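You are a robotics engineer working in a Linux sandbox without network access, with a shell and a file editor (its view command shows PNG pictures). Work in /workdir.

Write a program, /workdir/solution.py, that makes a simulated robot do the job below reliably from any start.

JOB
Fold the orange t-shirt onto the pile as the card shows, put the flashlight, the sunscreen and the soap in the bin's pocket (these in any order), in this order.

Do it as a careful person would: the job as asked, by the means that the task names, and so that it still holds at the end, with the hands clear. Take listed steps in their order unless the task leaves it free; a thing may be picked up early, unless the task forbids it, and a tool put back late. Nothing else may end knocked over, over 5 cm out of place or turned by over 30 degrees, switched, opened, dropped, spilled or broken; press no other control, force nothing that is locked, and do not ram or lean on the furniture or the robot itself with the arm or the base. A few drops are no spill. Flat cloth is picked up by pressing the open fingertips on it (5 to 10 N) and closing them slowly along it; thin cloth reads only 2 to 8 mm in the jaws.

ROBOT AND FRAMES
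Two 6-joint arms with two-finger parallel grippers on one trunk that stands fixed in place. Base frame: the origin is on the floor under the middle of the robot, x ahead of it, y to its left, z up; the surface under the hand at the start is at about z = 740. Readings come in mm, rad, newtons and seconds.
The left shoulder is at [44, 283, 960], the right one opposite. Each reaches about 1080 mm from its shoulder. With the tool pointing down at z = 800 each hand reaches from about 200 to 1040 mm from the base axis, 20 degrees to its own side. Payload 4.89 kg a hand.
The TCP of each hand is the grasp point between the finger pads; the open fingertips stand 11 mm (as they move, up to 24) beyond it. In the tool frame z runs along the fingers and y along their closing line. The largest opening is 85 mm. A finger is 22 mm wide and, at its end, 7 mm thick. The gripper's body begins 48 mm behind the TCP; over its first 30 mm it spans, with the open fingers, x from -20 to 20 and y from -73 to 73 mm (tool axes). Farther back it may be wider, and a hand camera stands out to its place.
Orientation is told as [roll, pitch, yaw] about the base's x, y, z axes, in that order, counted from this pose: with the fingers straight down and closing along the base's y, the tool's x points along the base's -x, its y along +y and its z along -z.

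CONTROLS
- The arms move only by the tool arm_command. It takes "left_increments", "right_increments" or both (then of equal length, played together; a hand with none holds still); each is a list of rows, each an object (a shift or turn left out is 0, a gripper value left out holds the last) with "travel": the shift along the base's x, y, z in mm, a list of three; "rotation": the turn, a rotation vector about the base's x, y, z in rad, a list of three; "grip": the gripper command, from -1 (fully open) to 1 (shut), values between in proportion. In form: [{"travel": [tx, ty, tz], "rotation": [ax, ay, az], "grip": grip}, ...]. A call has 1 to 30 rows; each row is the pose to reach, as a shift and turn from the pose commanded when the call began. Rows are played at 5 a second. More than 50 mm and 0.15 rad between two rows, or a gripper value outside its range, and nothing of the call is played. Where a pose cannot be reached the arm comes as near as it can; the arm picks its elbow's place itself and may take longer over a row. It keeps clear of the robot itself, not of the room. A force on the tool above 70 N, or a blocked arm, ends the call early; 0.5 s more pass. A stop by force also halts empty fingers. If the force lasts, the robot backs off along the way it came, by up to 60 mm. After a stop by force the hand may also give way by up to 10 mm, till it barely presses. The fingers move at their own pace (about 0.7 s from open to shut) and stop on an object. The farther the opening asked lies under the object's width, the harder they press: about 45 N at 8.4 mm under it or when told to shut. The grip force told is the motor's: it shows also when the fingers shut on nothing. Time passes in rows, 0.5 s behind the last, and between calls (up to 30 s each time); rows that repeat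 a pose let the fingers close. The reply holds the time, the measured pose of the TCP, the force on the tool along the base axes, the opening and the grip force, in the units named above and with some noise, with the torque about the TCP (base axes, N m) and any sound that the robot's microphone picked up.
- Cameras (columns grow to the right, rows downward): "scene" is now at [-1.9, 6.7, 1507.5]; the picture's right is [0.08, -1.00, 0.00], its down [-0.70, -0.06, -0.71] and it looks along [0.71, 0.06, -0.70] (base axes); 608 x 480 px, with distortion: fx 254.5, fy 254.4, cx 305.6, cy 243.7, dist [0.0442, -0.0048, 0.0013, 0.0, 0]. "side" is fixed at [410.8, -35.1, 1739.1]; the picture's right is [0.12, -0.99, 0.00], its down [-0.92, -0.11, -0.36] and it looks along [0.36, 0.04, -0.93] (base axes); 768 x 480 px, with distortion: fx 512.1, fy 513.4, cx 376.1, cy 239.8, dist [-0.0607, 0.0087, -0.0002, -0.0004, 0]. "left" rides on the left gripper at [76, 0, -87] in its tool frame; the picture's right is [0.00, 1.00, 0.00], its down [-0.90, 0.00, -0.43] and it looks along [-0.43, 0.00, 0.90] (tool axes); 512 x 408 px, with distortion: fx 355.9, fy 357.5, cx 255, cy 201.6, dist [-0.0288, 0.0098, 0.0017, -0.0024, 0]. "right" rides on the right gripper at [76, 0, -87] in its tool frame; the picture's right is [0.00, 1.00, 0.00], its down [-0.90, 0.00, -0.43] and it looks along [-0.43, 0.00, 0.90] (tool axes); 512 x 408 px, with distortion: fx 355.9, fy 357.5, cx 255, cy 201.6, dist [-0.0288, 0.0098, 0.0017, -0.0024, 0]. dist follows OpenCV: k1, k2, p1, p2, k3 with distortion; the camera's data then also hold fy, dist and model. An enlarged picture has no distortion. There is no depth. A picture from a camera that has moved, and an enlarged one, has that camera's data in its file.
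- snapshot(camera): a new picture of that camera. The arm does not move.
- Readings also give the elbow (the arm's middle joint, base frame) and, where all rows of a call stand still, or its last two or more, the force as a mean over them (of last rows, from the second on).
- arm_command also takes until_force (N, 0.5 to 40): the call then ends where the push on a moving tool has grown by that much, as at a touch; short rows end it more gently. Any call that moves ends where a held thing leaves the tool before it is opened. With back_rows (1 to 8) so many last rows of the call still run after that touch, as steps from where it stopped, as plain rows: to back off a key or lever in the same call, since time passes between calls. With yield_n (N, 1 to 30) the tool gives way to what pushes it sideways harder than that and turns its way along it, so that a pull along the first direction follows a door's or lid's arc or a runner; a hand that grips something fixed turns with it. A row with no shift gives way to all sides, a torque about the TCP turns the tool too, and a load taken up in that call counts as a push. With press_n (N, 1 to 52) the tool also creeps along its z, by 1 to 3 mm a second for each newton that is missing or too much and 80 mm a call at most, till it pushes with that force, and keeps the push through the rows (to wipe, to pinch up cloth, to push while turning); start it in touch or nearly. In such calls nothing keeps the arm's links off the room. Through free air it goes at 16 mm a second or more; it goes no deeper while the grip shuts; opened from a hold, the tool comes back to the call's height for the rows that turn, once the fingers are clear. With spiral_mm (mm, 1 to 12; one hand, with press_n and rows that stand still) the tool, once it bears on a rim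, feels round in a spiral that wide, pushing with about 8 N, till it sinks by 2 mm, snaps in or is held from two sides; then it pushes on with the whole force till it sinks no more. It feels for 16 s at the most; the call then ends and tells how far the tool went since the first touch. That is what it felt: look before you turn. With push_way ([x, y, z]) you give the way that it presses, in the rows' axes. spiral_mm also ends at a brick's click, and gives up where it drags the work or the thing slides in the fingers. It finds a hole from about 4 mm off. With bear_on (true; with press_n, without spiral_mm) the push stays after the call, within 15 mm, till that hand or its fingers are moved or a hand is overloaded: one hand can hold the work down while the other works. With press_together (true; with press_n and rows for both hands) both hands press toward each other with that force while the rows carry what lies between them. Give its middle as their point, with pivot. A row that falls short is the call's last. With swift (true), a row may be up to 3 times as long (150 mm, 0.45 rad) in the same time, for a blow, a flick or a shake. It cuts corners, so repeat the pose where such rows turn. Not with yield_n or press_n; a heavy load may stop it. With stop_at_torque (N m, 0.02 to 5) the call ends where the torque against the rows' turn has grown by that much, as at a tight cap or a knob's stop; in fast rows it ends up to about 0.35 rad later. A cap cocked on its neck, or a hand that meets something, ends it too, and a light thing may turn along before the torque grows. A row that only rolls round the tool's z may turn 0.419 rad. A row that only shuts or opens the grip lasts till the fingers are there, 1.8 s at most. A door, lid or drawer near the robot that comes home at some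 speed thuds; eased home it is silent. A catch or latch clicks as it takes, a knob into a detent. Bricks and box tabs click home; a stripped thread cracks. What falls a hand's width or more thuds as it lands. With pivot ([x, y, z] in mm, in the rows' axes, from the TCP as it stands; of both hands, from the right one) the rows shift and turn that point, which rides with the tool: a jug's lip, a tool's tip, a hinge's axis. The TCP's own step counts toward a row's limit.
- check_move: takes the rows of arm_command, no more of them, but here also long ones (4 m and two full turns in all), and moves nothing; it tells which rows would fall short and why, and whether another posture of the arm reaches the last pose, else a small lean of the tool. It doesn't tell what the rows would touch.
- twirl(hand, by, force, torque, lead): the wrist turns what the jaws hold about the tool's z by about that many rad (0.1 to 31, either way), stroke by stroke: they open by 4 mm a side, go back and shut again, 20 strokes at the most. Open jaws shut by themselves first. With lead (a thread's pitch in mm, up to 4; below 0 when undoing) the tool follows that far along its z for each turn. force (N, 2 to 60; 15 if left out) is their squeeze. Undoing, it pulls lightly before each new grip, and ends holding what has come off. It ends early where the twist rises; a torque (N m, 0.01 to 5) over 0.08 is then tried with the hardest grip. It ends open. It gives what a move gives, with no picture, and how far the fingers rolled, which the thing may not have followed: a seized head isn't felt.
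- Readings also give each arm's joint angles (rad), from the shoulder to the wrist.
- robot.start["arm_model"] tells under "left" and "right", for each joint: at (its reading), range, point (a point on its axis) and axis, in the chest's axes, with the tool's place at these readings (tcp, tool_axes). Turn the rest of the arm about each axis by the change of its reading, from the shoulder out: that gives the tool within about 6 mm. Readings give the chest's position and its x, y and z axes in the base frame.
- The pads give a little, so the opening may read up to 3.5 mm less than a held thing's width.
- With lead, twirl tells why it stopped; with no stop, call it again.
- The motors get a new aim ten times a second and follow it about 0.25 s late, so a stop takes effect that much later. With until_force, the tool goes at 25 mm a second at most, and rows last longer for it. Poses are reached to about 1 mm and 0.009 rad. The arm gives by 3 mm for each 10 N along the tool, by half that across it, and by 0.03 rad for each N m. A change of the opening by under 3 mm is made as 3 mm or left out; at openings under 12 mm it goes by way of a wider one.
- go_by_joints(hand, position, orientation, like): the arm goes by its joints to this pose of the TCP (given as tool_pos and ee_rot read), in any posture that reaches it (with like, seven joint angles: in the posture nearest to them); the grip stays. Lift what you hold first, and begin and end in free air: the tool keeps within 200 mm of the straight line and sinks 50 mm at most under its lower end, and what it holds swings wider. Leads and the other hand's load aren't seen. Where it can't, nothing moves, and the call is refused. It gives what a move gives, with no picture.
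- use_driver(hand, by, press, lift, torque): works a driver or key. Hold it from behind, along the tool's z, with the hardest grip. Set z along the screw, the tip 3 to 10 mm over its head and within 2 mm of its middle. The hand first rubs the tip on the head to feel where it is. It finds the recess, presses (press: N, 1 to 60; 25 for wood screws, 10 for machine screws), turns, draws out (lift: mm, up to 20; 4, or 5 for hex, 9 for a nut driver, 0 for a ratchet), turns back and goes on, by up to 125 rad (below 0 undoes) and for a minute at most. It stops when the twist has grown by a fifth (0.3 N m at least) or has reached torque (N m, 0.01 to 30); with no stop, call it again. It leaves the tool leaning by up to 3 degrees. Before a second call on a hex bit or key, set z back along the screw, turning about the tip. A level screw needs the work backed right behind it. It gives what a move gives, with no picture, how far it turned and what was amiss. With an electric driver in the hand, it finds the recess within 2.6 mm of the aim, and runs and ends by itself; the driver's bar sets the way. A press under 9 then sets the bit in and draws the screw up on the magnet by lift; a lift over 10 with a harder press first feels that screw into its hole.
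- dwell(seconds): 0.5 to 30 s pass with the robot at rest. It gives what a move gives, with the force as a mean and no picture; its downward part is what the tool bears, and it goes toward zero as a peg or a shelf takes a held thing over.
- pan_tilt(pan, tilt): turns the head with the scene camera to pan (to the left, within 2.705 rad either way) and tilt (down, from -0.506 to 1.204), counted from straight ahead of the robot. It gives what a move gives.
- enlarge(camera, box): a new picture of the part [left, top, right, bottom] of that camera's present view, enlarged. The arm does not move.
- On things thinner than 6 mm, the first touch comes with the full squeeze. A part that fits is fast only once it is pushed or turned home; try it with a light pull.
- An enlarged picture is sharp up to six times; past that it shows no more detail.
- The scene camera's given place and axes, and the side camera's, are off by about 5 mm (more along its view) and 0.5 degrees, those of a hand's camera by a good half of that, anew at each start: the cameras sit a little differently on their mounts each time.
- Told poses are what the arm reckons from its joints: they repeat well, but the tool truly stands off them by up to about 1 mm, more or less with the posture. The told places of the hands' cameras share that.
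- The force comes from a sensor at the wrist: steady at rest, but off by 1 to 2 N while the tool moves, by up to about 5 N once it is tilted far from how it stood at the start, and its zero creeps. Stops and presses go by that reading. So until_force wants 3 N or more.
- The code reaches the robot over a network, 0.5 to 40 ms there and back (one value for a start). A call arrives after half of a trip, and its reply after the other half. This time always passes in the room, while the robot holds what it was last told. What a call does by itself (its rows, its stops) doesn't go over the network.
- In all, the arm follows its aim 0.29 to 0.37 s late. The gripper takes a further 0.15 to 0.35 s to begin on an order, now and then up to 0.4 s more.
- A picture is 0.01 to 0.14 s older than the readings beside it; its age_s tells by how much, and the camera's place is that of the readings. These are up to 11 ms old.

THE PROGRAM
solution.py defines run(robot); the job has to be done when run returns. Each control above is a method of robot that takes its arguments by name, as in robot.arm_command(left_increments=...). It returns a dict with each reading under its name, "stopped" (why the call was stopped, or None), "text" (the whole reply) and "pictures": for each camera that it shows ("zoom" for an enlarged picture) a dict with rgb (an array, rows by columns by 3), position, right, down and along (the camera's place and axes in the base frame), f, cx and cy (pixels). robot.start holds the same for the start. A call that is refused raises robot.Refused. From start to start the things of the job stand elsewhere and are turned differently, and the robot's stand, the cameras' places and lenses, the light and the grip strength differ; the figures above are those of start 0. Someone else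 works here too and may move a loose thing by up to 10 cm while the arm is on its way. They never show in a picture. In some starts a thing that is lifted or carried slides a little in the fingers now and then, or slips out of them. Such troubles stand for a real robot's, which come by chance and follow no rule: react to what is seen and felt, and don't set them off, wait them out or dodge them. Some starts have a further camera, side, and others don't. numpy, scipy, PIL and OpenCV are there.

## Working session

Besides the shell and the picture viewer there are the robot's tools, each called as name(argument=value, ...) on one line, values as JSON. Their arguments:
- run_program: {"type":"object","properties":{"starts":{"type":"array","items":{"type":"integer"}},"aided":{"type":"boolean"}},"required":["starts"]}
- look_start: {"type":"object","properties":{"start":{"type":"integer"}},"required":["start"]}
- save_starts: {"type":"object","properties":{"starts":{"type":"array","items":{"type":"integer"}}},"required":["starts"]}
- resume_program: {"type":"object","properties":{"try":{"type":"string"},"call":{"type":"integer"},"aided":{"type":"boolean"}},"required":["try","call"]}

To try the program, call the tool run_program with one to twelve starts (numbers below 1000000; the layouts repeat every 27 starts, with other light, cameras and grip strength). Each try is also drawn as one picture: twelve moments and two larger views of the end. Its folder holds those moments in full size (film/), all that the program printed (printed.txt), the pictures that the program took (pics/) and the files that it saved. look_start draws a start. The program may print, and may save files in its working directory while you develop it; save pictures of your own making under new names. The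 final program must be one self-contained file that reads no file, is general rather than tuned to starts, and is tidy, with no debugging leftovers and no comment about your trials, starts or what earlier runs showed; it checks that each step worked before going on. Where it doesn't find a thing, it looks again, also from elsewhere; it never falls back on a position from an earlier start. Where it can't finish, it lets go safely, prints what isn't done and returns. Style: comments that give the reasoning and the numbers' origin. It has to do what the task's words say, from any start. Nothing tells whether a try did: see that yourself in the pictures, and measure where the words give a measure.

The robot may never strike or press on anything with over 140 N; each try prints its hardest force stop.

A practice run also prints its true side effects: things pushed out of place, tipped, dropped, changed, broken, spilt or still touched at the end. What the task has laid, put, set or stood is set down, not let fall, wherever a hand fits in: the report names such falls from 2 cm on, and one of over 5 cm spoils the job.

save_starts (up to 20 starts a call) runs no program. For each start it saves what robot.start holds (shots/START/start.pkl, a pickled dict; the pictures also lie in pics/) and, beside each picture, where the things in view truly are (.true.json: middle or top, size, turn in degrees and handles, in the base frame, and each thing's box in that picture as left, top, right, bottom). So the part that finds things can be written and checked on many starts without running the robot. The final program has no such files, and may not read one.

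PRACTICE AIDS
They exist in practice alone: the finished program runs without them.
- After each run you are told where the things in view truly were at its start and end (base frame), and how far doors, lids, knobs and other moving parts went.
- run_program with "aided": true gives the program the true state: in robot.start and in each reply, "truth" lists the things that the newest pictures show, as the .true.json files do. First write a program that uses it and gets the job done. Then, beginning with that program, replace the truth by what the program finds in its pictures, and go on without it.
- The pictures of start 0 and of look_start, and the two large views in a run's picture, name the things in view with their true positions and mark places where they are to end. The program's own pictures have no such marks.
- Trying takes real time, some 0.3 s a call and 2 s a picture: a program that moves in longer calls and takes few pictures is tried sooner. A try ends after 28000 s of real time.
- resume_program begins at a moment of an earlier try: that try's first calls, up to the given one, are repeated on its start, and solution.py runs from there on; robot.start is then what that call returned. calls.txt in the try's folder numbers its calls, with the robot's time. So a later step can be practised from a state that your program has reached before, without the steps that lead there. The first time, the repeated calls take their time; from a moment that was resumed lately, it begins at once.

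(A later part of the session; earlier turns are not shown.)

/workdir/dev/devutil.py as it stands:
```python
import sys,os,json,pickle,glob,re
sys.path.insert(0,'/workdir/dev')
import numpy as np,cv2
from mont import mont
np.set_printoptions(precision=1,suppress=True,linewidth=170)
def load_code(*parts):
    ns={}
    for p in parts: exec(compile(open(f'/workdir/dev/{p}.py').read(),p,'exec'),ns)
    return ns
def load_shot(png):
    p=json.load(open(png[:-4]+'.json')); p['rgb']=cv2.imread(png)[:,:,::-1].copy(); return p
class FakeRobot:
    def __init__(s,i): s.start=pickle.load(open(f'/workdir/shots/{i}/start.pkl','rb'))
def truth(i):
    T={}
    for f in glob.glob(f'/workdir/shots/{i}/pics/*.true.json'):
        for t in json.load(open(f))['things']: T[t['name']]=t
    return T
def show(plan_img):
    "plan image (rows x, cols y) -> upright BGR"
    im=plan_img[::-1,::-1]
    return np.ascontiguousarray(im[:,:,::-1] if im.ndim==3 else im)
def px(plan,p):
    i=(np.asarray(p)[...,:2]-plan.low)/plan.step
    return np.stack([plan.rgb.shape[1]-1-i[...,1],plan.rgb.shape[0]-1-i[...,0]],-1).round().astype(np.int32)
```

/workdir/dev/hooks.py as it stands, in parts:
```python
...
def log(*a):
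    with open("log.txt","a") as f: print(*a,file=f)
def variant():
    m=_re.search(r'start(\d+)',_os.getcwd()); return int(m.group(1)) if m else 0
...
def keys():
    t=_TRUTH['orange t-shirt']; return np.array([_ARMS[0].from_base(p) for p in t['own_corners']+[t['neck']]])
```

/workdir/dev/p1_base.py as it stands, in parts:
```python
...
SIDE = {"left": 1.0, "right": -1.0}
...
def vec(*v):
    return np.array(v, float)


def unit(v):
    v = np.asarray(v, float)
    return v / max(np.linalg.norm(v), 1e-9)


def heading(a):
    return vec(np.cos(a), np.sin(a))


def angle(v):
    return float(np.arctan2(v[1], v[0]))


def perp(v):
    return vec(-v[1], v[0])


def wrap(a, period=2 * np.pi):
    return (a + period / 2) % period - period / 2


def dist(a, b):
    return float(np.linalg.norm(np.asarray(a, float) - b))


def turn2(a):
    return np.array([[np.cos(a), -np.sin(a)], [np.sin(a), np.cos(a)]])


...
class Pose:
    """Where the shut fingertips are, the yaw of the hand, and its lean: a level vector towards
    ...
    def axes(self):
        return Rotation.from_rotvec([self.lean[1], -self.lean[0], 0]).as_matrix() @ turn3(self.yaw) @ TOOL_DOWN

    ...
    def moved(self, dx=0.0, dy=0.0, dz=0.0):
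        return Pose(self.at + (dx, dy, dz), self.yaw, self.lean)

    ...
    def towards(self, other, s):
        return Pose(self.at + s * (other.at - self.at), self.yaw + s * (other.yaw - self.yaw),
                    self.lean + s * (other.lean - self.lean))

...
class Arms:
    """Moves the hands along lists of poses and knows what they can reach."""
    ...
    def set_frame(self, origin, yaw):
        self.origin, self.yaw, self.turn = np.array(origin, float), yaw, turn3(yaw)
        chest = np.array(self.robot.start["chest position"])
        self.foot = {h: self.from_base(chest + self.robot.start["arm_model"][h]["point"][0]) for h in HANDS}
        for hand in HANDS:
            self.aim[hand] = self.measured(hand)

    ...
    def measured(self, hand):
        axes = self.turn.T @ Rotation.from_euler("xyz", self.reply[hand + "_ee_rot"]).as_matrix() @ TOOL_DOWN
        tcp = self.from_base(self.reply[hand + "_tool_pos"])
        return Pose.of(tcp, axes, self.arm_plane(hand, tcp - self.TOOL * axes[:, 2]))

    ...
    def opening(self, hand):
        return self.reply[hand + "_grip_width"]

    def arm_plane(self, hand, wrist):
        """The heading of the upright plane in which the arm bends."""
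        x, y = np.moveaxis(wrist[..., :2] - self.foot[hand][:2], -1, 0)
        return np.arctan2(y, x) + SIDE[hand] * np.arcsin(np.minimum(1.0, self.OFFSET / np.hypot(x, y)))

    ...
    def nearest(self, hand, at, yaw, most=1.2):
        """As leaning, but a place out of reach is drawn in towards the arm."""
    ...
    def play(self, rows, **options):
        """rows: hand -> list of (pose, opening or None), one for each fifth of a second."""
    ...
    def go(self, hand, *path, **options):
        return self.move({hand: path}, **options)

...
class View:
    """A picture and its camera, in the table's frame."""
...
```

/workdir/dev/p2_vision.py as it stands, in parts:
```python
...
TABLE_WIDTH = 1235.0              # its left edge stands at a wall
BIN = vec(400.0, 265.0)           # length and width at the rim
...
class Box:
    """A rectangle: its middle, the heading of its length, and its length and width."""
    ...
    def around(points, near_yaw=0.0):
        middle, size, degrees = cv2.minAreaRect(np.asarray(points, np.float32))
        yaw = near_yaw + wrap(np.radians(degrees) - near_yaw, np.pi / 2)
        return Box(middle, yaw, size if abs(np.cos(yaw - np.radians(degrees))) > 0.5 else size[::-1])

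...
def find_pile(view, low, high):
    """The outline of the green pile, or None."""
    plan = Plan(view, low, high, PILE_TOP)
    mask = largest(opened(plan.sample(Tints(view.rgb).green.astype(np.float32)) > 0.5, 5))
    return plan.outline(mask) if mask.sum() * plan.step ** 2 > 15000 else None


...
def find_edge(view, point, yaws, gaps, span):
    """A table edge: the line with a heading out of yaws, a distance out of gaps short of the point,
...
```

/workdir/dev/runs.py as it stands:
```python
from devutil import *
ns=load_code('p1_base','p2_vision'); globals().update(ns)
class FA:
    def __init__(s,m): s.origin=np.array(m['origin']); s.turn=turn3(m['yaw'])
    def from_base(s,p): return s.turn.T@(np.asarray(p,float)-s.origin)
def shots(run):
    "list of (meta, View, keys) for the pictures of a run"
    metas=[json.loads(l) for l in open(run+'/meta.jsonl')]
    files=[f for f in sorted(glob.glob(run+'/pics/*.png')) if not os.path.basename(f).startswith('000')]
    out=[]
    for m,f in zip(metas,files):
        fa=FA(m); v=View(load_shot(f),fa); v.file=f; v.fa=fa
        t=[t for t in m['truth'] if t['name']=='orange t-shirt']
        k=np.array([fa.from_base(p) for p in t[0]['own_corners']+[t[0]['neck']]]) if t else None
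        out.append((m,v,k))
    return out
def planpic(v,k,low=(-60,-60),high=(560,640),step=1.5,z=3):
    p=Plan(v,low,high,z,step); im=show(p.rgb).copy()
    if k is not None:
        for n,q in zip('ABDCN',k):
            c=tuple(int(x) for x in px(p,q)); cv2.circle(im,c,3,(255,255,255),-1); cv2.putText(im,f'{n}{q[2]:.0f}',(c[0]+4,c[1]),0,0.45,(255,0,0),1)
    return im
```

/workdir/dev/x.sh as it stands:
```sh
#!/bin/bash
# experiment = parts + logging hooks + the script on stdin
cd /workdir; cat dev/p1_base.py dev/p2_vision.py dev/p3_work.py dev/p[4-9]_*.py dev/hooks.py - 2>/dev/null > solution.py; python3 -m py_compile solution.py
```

```bash
cd /workdir; cat > dev/cal.py <<'E'
from runs import *
def links(A,hand,p):
    along=p.axes[:,2]; wrist=p.at-266*along
    plane=A.arm_plane(hand,wrist); out=vec(*heading(plane),0); across=vec(*perp(heading(plane)),0)
    link=unit(np.cross(along,across)); w1=wrist-100*link
    end=w1+SIDE[hand]*134*across; foot=A.foot[hand]
    d=end-foot; L=np.linalg.norm(d); a=(425**2-392**2+L*L)/(2*L); h=np.sqrt(max(425**2-a*a,0))
    elbow=foot+a*d/L+h*np.cross(d/L,across)
    inn=-SIDE[hand]*138*across
    cam=p.tcp+p.axes@vec(76,0,-87)
    return dict(upper=(foot+inn,elbow+inn),elbow=(elbow+inn,elbow),fore=(elbow,end),w1=(end,w1),w2=(w1,wrist),w3=(wrist,wrist+100*along),grip=(wrist+100*along,wrist+200*along),fing=(wrist+200*along,p.at),cam=(cam,cam))
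def segd(a,b):
    t=np.linspace(0,1,25)[:,None]; P=a[0]+t*(a[1]-a[0]); Q=b[0]+t*(b[1]-b[0]); return np.linalg.norm(P[:,None]-Q,axis=-1).min()
def mk(s):
    m=json.loads(open(f'runs/005_start{s}/meta.jsonl').readlines()[-1])
    A=Arms(FakeRobot(s)); A.set_frame(m['origin'],m['yaw']); A.wall=m['wall']; return A
if __name__=='__main__':
  for s,L,R in [(0,((26,151,221),-.3,0),((19,42,39),1.6,0)),(1,((34,150,233),-.3,0),((20,41,41),1.6,0)),(2,((156,82,146),-.9,0),((-1,51,59),1.6,0)),(3,((154,80,149),-.9,0),((-1,51,59),1.6,0)),
    (13,((31,138,218),-.6,0),((19,41,39),1.6,0)),(17,((-18,156,257),.5,0),((0,52,59),1.6,0)),
    (4,((439,470,20),-2.3,None),((24,262,73),.2,0)),(7,((439,470,19),-2.3,None),((87,160,112),.3,.55)),(9,((439,470,20),.8,None),((64,179,81),.3,.29)),
    (0,((439,470,20),.8,None),((70,159,0),.3,.3)),(2,((439,470,20),.8,None),((62,212,0),.3,.1)),(5,((89,179,469),1.6,0),((90,-41,470),1.6,0)),(8,((222,109,0),0,0),((0,52,60),1.6,0))]:
    A=mk(s); P={}
    for h,(at,yaw,l) in (('left',L),('right',R)):
        P[h]=A.nearest(h,at,yaw,0.7) if l is None else Pose(at,yaw,l*heading(yaw))
    a,b=links(A,'left',P['left']),links(A,'right',P['right'])
    r=sorted((segd(a[i],b[j]),i,j) for i in a for j in b)[:4]
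    print(s,[(round(d),i,j) for d,i,j in r])
  for s in range(27):
    T=truth(s); b=[t for n,t in T.items() if 'bin' in n][0]
    print(s,{k:v for k,v in b.items() if k in('middle','turn')},end=' | ')
E
cd dev; sed -i "s#f'runs/005#f'/workdir/runs/005#" cal.py; python3 cal.py
```

```text
0 [(109, 'fing', 'w3'), (109, 'grip', 'w2'), (109, 'grip', 'w3'), (110, 'fing', 'grip')]
1 [(110, 'fing', 'w3'), (110, 'grip', 'w2'), (110, 'grip', 'w3'), (110, 'fing', 'w2')]
2 [(114, 'w1', 'w2'), (114, 'w1', 'w3'), (114, 'w2', 'w2'), (114, 'w2', 'w3')]
3 [(114, 'w1', 'w2'), (114, 'w1', 'w3'), (114, 'w2', 'w2'), (114, 'w2', 'w3')]
13 [(98, 'fing', 'w3'), (98, 'grip', 'w2'), (98, 'grip', 'w3'), (99, 'fing', 'grip')]
17 [(106, 'fing', 'w3'), (106, 'fing', 'w2'), (106, 'grip', 'w2'), (106, 'grip', 'w3')]
4 [(129, 'elbow', 'w3'), (129, 'upper', 'w3'), (129, 'elbow', 'w2'), (129, 'upper', 'w2')]
7 [(139, 'elbow', 'w3'), (139, 'upper', 'w3'), (141, 'elbow', 'w2'), (141, 'upper', 'w2')]
9 [(141, 'elbow', 'w3'), (141, 'upper', 'w3'), (141, 'elbow', 'w2'), (141, 'upper', 'w2')]
0 [(162, 'upper', 'w2'), (162, 'upper', 'w3'), (163, 'elbow', 'w2'), (163, 'elbow', 'w3')]
2 [(168, 'elbow', 'w2'), (168, 'upper', 'w2'), (174, 'elbow', 'w3'), (174, 'upper', 'w3')]
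5 [(144, 'cam', 'grip'), (151, 'cam', 'fing'), (155, 'cam', 'w3'), (212, 'cam', 'w2')]
8 [(134, 'w1', 'w3'), (134, 'w2', 'w3'), (139, 'w1', 'grip'), (139, 'w2', 'grip')]
0 {} | 1 {} | 2 {} | 3 {} | 4 {} | 5 {} | 6 {} | 7 {} | 8 {} | 9 {} | 10 {} | 11 {} | 12 {} | 13 {} | 14 {} | 15 {} | 16 {} | 17 {} | 18 {} | 19 {} | 20 {} | 21 {} | 22 {} | 23 {} | 24 {} | 25 {} | 26 {} | 
```

```bash
cd /workdir/dev; python3 - <<'E'
from runs import *
T=truth(0); 
for n,t in T.items(): print(n,t)
for s in range(27):
    T=truth(s); b=[t for n,t in T.items() if n.endswith('bin')]
    p=[t for n,t in T.items() if 'pile' in n or 'green' in n]
    print(s,[(np.round(t.get('top',t.get('middle'))).tolist(),t.get('turn_deg')) for t in p[:1]])
E
cat p2_vision.py
```

```text
orange t-shirt {'name': 'orange t-shirt', 'centre': [921.0, 360.0, 766.0], 'corners': [[861.0, 279.0, 763.0], [1030.0, 281.0, 747.0], [943.0, 473.0, 748.0], [806.0, 383.0, 745.0]], 'top_z': 813.0, 'own_corners': [[939.0, 356.0, 741.0], [899.0, 409.0, 741.0], [873.0, 443.0, 745.0], [995.0, 295.0, 741.0]], 'lies_open': 0.24, 'neck': [908.0, 475.0, 741.0], 'box': [274, 272, 401, 387]}
flashlight {'name': 'flashlight', 'centre': [763.0, -334.0, 755.0], 'size': [33.0, 33.0, 90.0], 'yaw': -36.0, 'tilt': 93, 'foot_top_z': [736.0, 774.0]}
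bin's pocket {'name': "bin's pocket", 'top': [674.0, 46.0, 744.0], 'size': [94.0, 252.0], 'yaw': 170.0}
sunscreen {'name': 'sunscreen', 'centre': [883.0, -295.0, 787.0], 'size': [44.0, 26.0, 94.0], 'yaw': -111.0, 'tilt': 0, 'foot_top_z': [740.0, 834.0]}
soap {'name': 'soap', 'centre': [758.0, -204.0, 754.0], 'size': [52.0, 84.0, 28.0], 'yaw': -84.0, 'tilt': 0, 'foot_top_z': [740.0, 768.0]}
0 []
# ----------------------------------------------------------------------------------------------
# Seeing
# ----------------------------------------------------------------------------------------------

TABLE_TINT = vec(0.08, -0.19)     # log(red / green) and log(blue / green) of the table top
TABLE_WIDTH = 1235.0              # its left edge stands at a wall
BIN = vec(400.0, 265.0)           # length and width at the rim
RIM, PILE_TOP = 36.0, 46.0


class Tints:
    """Colours as log ratios to green. They hardly change with shade, and the camera's cast is
    taken out by way of the table, which then reads 0, 0."""

    def __init__(self, rgb, blur=0.8):
        light = np.log(cv2.GaussianBlur(rgb.astype(np.float32), (0, 0), blur) + 4)
        self.light = light[..., 1]
        red, blue = light[..., 0] - self.light, light[..., 2] - self.light
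        top = (np.hypot(red - TABLE_TINT[0], blue - TABLE_TINT[1]) < 0.12) & (self.light > 4.4)
        cast = (np.median(red[top]), np.median(blue[top])) if top.sum() > 200 else TABLE_TINT
        self.red, self.blue = red - cast[0], blue - cast[1]
        self.table_light = np.median(self.light[top]) if top.sum() > 200 else 5.1

    # Thresholds lie about half way between the table and the thing: the shirt reads (0.48, -0.36),
    # the pile (-0.35, -0.19) and the bin (-0.53, 0.50).
    @property
    def orange(self):
        return (self.red > 0.24) & (self.blue < 0.02) & (self.red - self.blue > 0.36)

    @property
    def green(self):
        return (self.red < -0.18) & (self.blue < 0.1)

    @property
    def bin_blue(self):
        return (self.red < -0.25) & (self.blue > 0.25)


def opened(mask, size=3):
    return cv2.morphologyEx(mask.astype(np.uint8), cv2.MORPH_OPEN, np.ones((size, size), np.uint8)) > 0


def closed(mask, size):
    disc = cv2.getStructuringElement(cv2.MORPH_ELLIPSE, (size, size))
    return cv2.morphologyEx(mask.astype(np.uint8), cv2.MORPH_CLOSE, disc) > 0


def largest(mask):
    labels, count = ndimage.label(mask)
    return labels == 1 + np.argmax(np.bincount(labels.ravel())[1:]) if count else mask


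class Box:
    """A rectangle: its middle, the heading of its length, and its length and width."""

    def __init__(self, middle, yaw, size):
        self.middle, self.yaw, self.size = np.array(middle, float), float(yaw), np.array(size, float)

    @staticmethod
    def around(points, near_yaw=0.0):
        middle, size, degrees = cv2.minAreaRect(np.asarray(points, np.float32))
        yaw = near_yaw + wrap(np.radians(degrees) - near_yaw, np.pi / 2)
        return Box(middle, yaw, size if abs(np.cos(yaw - np.radians(degrees))) > 0.5 else size[::-1])

    def local(self, points):
        return (np.asarray(points, float)[..., :2] - self.middle) @ turn2(self.yaw)

    def place(self, points):
        return self.middle + np.asarray(points, float) @ turn2(self.yaw).T

    @property
    def corners(self):
        return self.place(np.array([[-1, -1], [1, -1], [1, 1], [-1, 1]]) * self.size / 2)

    def clearance(self, points):
        """How far the points lie outside; negative inside."""
        over = np.abs(self.local(points)) - self.size / 2
        return np.linalg.norm(np.maximum(over, 0), axis=-1) + np.minimum(over.max(-1), 0)


def find_pile(view, low, high):
    """The outline of the green pile, or None."""
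    plan = Plan(view, low, high, PILE_TOP)
    mask = largest(opened(plan.sample(Tints(view.rgb).green.astype(np.float32)) > 0.5, 5))
    return plan.outline(mask) if mask.sum() * plan.step ** 2 > 15000 else None


def find_bin(view, pile_middle):
    """The rim of the bin that the pile lies in, or None unless it is seen whole."""
    plan = Plan(view, pile_middle - 330, pile_middle + 330, RIM)
    tints = Tints(view.rgb)
    mask = largest(opened(plan.sample((tints.bin_blue | tints.green).astype(np.float32)) > 0.5))
    if not mask.any():
        return None
    box = Box.around(plan.outline(mask))
    return Box(box.middle, box.yaw, BIN) if np.all(np.abs(box.size - BIN) < 25) else None


def find_edge(view, point, yaws, gaps, span):
    """A table edge: the line with a heading out of yaws, a distance out of gaps short of the point,
    where the dark floor gives way to the bright top most clearly. span is the part of the line that
    is looked at. Returns the heading across the edge, the distance and the mean step in brightness."""
    plan = Plan(view, point - 900, point + 900, 0.0, 3.0)
    tints = Tints(view.rgb)
    light = plan.sample(tints.light)
    top = plan.sample((np.hypot(tints.red, tints.blue) < 0.12).astype(np.float32))
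    along = np.arange(span[0], span[1], 10.0)
    best = (0.0, 0.0, 0.0)
    for yaw in yaws:
        line = point - gaps[:, None, None] * heading(yaw) + along[:, None] * perp(heading(yaw))
        inner, outer = line + 6 * heading(yaw), line - 6 * heading(yaw)
        step = np.clip(plan.at(light, inner) - plan.at(light, outer), 0, 0.9) * plan.at(top, inner)
        score = (step * plan.at(plan.seen, outer, 0)).mean(1)
        if score.max() > best[2]:
            best = (yaw, gaps[np.argmax(score)], score.max())
    return best

AttributeError: 'NoneType' object has no attribute 'rint'

The above exception was the direct cause of the following exception:

Traceback (most recent call last):
  File "<stdin>", line 7, in <module>
TypeError: loop of ufunc does not support argument 0 of type NoneType which has no callable rint method
```

```bash
cd /workdir/dev; cat > layouts.py <<'E'
from runs import *
def layout(s):
    T=truth(s); p=T["bin's pocket"]; ty=np.radians(-45) if s%27==10 else 0.
    by=wrap(np.radians(p['yaw'])-ty,np.pi)+ty
    mid=vec(*p['top'][:2])+148*heading(by)
    box=Box(mid,by,BIN)
    return T,box,ty
def arms_for(s):
    T,box,ty=layout(s)
    r=FakeRobot(s); A=Arms(r)
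    view=View(r.start['pictures']['scene'],A)
    pile=Box.around(find_pile(view,(-200,-1200),(1300,1200))).middle
    yaw,gap,_=find_edge(view,pile,angle(pile)+np.radians(np.arange(-40,40,1.0)),np.arange(220,450,3.0),(-250,450))
    _,right,_=find_edge(view,pile,[yaw+np.pi/2],np.arange(250,600,3.0),(-250,250))
    gap-=22
    o=pile-gap*heading(ty); n=perp(heading(ty)); o2=o+n*np.max((box.corners-o)@n)
    A.set_frame((*o2,740),ty); A.wall=TABLE_WIDTH-right-(o2-o)@n
    return A,Box((box.middle-o2)@turn2(ty),box.yaw-ty,BIN),T
if __name__=='__main__':
  for s in range(27):
    A,b,T=arms_for(s)
    print(s,'feet',A.foot['left'][:2].round(),A.foot['right'][:2].round(),'wall',round(A.wall),'bin',b.middle.round(),round(np.degrees(b.yaw)),'heap',A.from_base(T['orange t-shirt']['centre'])[:2].round())
E
python3 layouts.py
```

```text
0 feet [-517.  234.] [-517. -606.] wall 644 bin [ 242. -165.] -10 heap [344. 174.]
1 feet [-572.  400.] [-572. -440.] wall 662 bin [ 217. -143.] 3 heap [300. 183.]
2 feet [-562.  313.] [-562. -527.] wall 621 bin [ 246. -171.] -12 heap [317. 172.]
3 feet [-549.  304.] [-549. -536.] wall 630 bin [ 296. -153.] 6 heap [257. 212.]
4 feet [-511.  396.] [-511. -444.] wall 722 bin [ 223. -136.] -1 heap [343. 233.]
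5 feet [-525.  415.] [-525. -425.] wall 732 bin [ 253. -146.] 4 heap [289. 285.]
6 feet [-560.  382.] [-560. -458.] wall 754 bin [ 288. -146.] -4 heap [307. 230.]
7 feet [-565.  230.] [-565. -610.] wall 590 bin [ 247. -159.] -8 heap [305. 123.]
8 feet [-514.  217.] [-514. -623.] wall 627 bin [ 249. -174.] 13 heap [311. 200.]
9 feet [-531.  255.] [-531. -585.] wall 668 bin [ 225. -162.] 9 heap [221. 212.]
10 feet [-825.  315.] [-231. -279.] wall 750 bin [ 233. -149.] 5 heap [216. 328.]
11 feet [-518.  282.] [-518. -558.] wall 700 bin [ 262. -132.] 0 heap [335. 254.]
12 feet [-564.  252.] [-564. -588.] wall 672 bin [ 256. -156.] 7 heap [292. 156.]
13 feet [-518.  198.] [-518. -642.] wall 662 bin [ 231. -159.] 8 heap [334. 167.]
14 feet [-518.  140.] [-518. -700.] wall 668 bin [ 238. -174.] -13 heap [294. 209.]
15 feet [-512.  299.] [-512. -541.] wall 611 bin [ 233. -149.] 5 heap [297. 185.]
16 feet [-517.  267.] [-517. -573.] wall 687 bin [ 261. -139.] -2 heap [249. 278.]
17 feet [-514.  197.] [-514. -643.] wall 620 bin [ 249. -139.] 2 heap [239. 166.]
18 feet [-518.  245.] [-518. -595.] wall 669 bin [ 266. -136.] 1 heap [293. 161.]
19 feet [-558.  275.] [-558. -565.] wall 632 bin [ 266. -165.] 10 heap [317. 166.]
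20 feet [-507.  342.] [-507. -498.] wall 655 bin [ 263. -180.] 15 heap [235. 203.]
21 feet [-504.  180.] [-504. -660.] wall 647 bin [ 277. -146.] 4 heap [231. 161.]
22 feet [-522.  199.] [-522. -641.] wall 605 bin [ 253. -174.] 13 heap [273. 100.]
23 feet [-525.  359.] [-525. -481.] wall 670 bin [ 259. -162.] -9 heap [277. 181.]
24 feet [-525.  191.] [-525. -649.] wall 650 bin [ 274. -146.] -4 heap [313. 167.]
25 feet [-519.  272.] [-519. -568.] wall 685 bin [ 229. -153.] -6 heap [271. 259.]
26 feet [-582.  329.] [-582. -511.] wall 579 bin [ 210. -143.] -3 heap [268. 102.]
```

```bash
cd /workdir; grep -hE "STOP" runs/005_*/log.txt | sed 's/.*STOP//' | cut -c1-95 | sed 's/row [0-9]*/row N/' | sort | uniq -c; cat > dev/e2.py <<'E'

def run(robot):
    A=Arms(robot); v=variant()
    def q(h): return np.array(A.reply[h+'_joint angles'])
    def test(name,h,a,b,n,**o):
        A.go(h,a,speed=500); q0=q(h); t0=A.reply['t']
        rows=[(a.towards(b,(i+1)/n),None) for i in range(n)]
        A.play({h:rows},swift=True,**o)
        log('TEST',name,n,'dur',round(A.reply['t']-t0-0.5,2),'dq',np.round(q(h)-q0,2).tolist(),'err',dist(A.measured(h).at,b.at))
    log('wall clock',_time.time())
    h='right'
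    P=lambda x,y,z,l=0,yaw=0: Pose((x,y,z),yaw,(l,0))
    test('radial',h,P(430,-300,400),P(870,-300,400),3)
    test('radial6',h,P(430,-300,400),P(870,-300,400),6)
    test('radial1',h,P(560,-300,400),P(705,-300,400),1)
    test('tang',h,P(750,-500,400),P(750,-60,400),3)
    test('vert',h,P(750,-300,650),P(750,-300,210),3)
    a=Pose((700-266*np.sin(.5),-300,650-266*np.cos(.5)),0,(-.5,0)); b=Pose((700+266*np.sin(.8),-300,650-266*np.cos(.8)),0,(.8,0))
    test('pitch',h,a,b,3)
    test('roll',h,P(700,-300,400,0,-.6),P(700,-300,400,0,.7),3)
    for w in (40,0,40):
        t0=A.reply['t']; A.play({h:[(A.aim[h],w)]}); log('grip',w,A.reply['t']-t0,A.opening(h))
    t0=A.reply['t']; A.play({h:[(A.aim[h].moved(dz=k),w) for k,w in ((1,30),(2,20),(3,10),(4,0))]}); log('grip4',A.reply['t']-t0,A.opening(h))
    A.play({h:[(A.aim[h],40)]})
    t0=A.reply['t']; A.play({h:[(A.aim[h].moved(dz=k),w) for k,w in ((1,20),(2,0))]}); log('grip2',A.reply['t']-t0,A.opening(h))
    t0=A.reply['t']; r=robot.check_move(right_increments=[{'travel':[0,600,0]}]); log(r['text'][:400],r.keys())
    log('wall clock',_time.time())
E
dev/x.sh < dev/e2.py
```

```text
     58  stopped in row N (left hand): the force on the tool changed by as much as was asked; the c
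      8  stopped in row N (right hand): the force on the tool changed by as much as was asked; the 
```

run_program(starts=[0])

```text
start 0: the program ran to its end; ended at 37 s after 21 calls; force stops 0; side effects: none; picture: runs/006_start0/film.png
truly, at the start (base frame, mm): orange t-shirt middle [921.0, 360.0, 766.0], its own corners (two of the hem, then the upper outer ends) [[939.0, 356.0, 741.0], [899.0, 409.0, 741.0], [873.0, 443.0, 745.0], [995.0, 295.0, 741.0]], the middle of its top edge [908.0, 475.0, 741.0], 24% lying open; flashlight middle [763.0, -334.0, 755.0], turned -36.0 degrees; bin's pocket top [674.0, 46.0, 744.0], turned 170.0 degrees; sunscreen middle [883.0, -295.0, 787.0], turned -111.0 degrees; soap middle [758.0, -204.0, 754.0], turned -84.0 degrees
truly, at the end (base frame, mm): orange t-shirt middle [921.0, 360.0, 766.0], its own corners (two of the hem, then the upper outer ends) [[939.0, 356.0, 741.0], [899.0, 409.0, 741.0], [873.0, 443.0, 745.0], [995.0, 295.0, 741.0]], the middle of its top edge [908.0, 475.0, 741.0], 24% lying open; flashlight middle [763.0, -334.0, 755.0], turned -36.0 degrees; bin's pocket top [674.0, 46.0, 744.0], turned 170.0 degrees; sunscreen middle [883.0, -295.0, 787.0], turned -111.0 degrees; soap middle [758.0, -204.0, 754.0], turned -84.0 degrees
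```

run_program(starts=[1])

```text
start 1: the program ran to its end; ended at 36 s after 21 calls; force stops 0; side effects: none; picture: runs/007_start1/film.png
truly, at the start (base frame, mm): orange t-shirt middle [932.0, 203.0, 766.0], its own corners (two of the hem, then the upper outer ends) [[947.0, 192.0, 741.0], [929.0, 256.0, 741.0], [917.0, 296.0, 745.0], [977.0, 115.0, 741.0]], the middle of its top edge [961.0, 314.0, 741.0], 23% lying open; flashlight middle [922.0, -415.0, 755.0], turned 94.0 degrees; bin's pocket top [701.0, -131.0, 744.0], turned -177.0 degrees; sunscreen middle [907.0, -311.0, 787.0], turned -160.0 degrees; soap middle [736.0, -391.0, 754.0], turned -66.0 degrees; camp bin middle [849.0, -123.0, 758.0], turned -87.0 degrees; folded green t-shirt middle [902.0, -123.0, 775.0], turned -86.0 degrees; folded green t-shirt middle [903.0, -117.0, 754.0], turned -88.0 degrees
truly, at the end (base frame, mm): orange t-shirt middle [932.0, 203.0, 766.0], its own corners (two of the hem, then the upper outer ends) [[947.0, 192.0, 741.0], [929.0, 256.0, 741.0], [917.0, 296.0, 745.0], [977.0, 115.0, 741.0]], the middle of its top edge [961.0, 314.0, 741.0], 23% lying open; flashlight middle [922.0, -415.0, 755.0], turned 94.0 degrees; bin's pocket top [701.0, -131.0, 744.0], turned -177.0 degrees; sunscreen middle [907.0, -311.0, 787.0], turned -160.0 degrees; soap middle [736.0, -391.0, 754.0], turned -66.0 degrees; camp bin middle [849.0, -123.0, 758.0], turned -87.0 degrees; folded green t-shirt middle [902.0, -123.0, 775.0], turned -86.0 degrees; folded green t-shirt middle [903.0, -117.0, 754.0], turned -88.0 degrees
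```

```bash
cd /workdir; grep -vE "^\[" runs/006_start0/log.txt | cut -c1-700; grep "wall clock" runs/007_start1/log.txt; grep -E "TEXT|STOP" runs/006_start0/log.txt | cut -c1-300
```

```text
wall clock 1798189716.0521772
TEST radial 3 dur 1.6 dq [0.02, 1.28, 0.0, -1.74, -0.46, 0.0, 0.02] err 21.835271186811518
TEST radial6 6 dur 2.6 dq [0.02, 1.33, 0.0, -1.77, -0.44, 0.0, 0.02] err 22.384473692036444
TEST radial1 1 dur 0.4 dq [0.01, 0.36, 0.0, -0.41, -0.06, 0.0, 0.01] err 21.783828191867524
TEST tang 3 dur 0.9 dq [0.64, 0.29, 0.0, -0.46, -0.17, 0.01, 0.64] err 23.068200697676165
TEST vert 3 dur 1.3 dq [-0.19, -0.25, 0.0, 1.23, 0.97, 0.01, -0.19] err 0.865174149815169
TEST pitch 3 dur 0.9 dq [0.0, 0.03, 0.0, 0.25, 1.56, -0.02, 0.01] err 1.2548889723668482
TEST roll 3 dur 0.7 dq [0.0, -0.0, 0.0, 0.01, 0.01, 0.0, -1.3] err 1.3407552032438539
grip 40 1.5 39.7
grip 0 1.5 0.0
grip 40 1.2000000000000028 39.9
grip4 2.1000000000000014 0.0
grip2 2.299999999999997 0.0
right hand would fall short: row 1 (row 1: joint 3 at its end (1 is at the shoulder); short by 251.0 mm and 0.0 rad; no clear posture reaches the last pose from here) dict_keys(['stopped', 'text', 'right hand would fall short', 'pictures'])
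wall clock 1798189759.0293658
wall clock 1798189807.765579
wall clock 1798189848.6538506
[2] arm_ test real=4 t=3.7 R[ 848. -300.  400.] y-0.0 l0.00 F[ 0.  -0.1  0.2] w85.3 TEXT right hand out of reach, approached as far as the arm can: row 3 (row 3: joint 3 at its end (1 is at the shoulder); short by 22.0 mm and 0.0 rad)
[9] arm_ test real=22 t=19.1 R[ 727. -166.  510.] y0.0 l0.01 F[0.3 0.2 0.5] w85.3 TEXT right hand out of reach, approached as far as the arm can: row 2 (row 2: joint 3 at its end (1 is at the shoulder); short by 21.0 mm and 0.0 rad)
```

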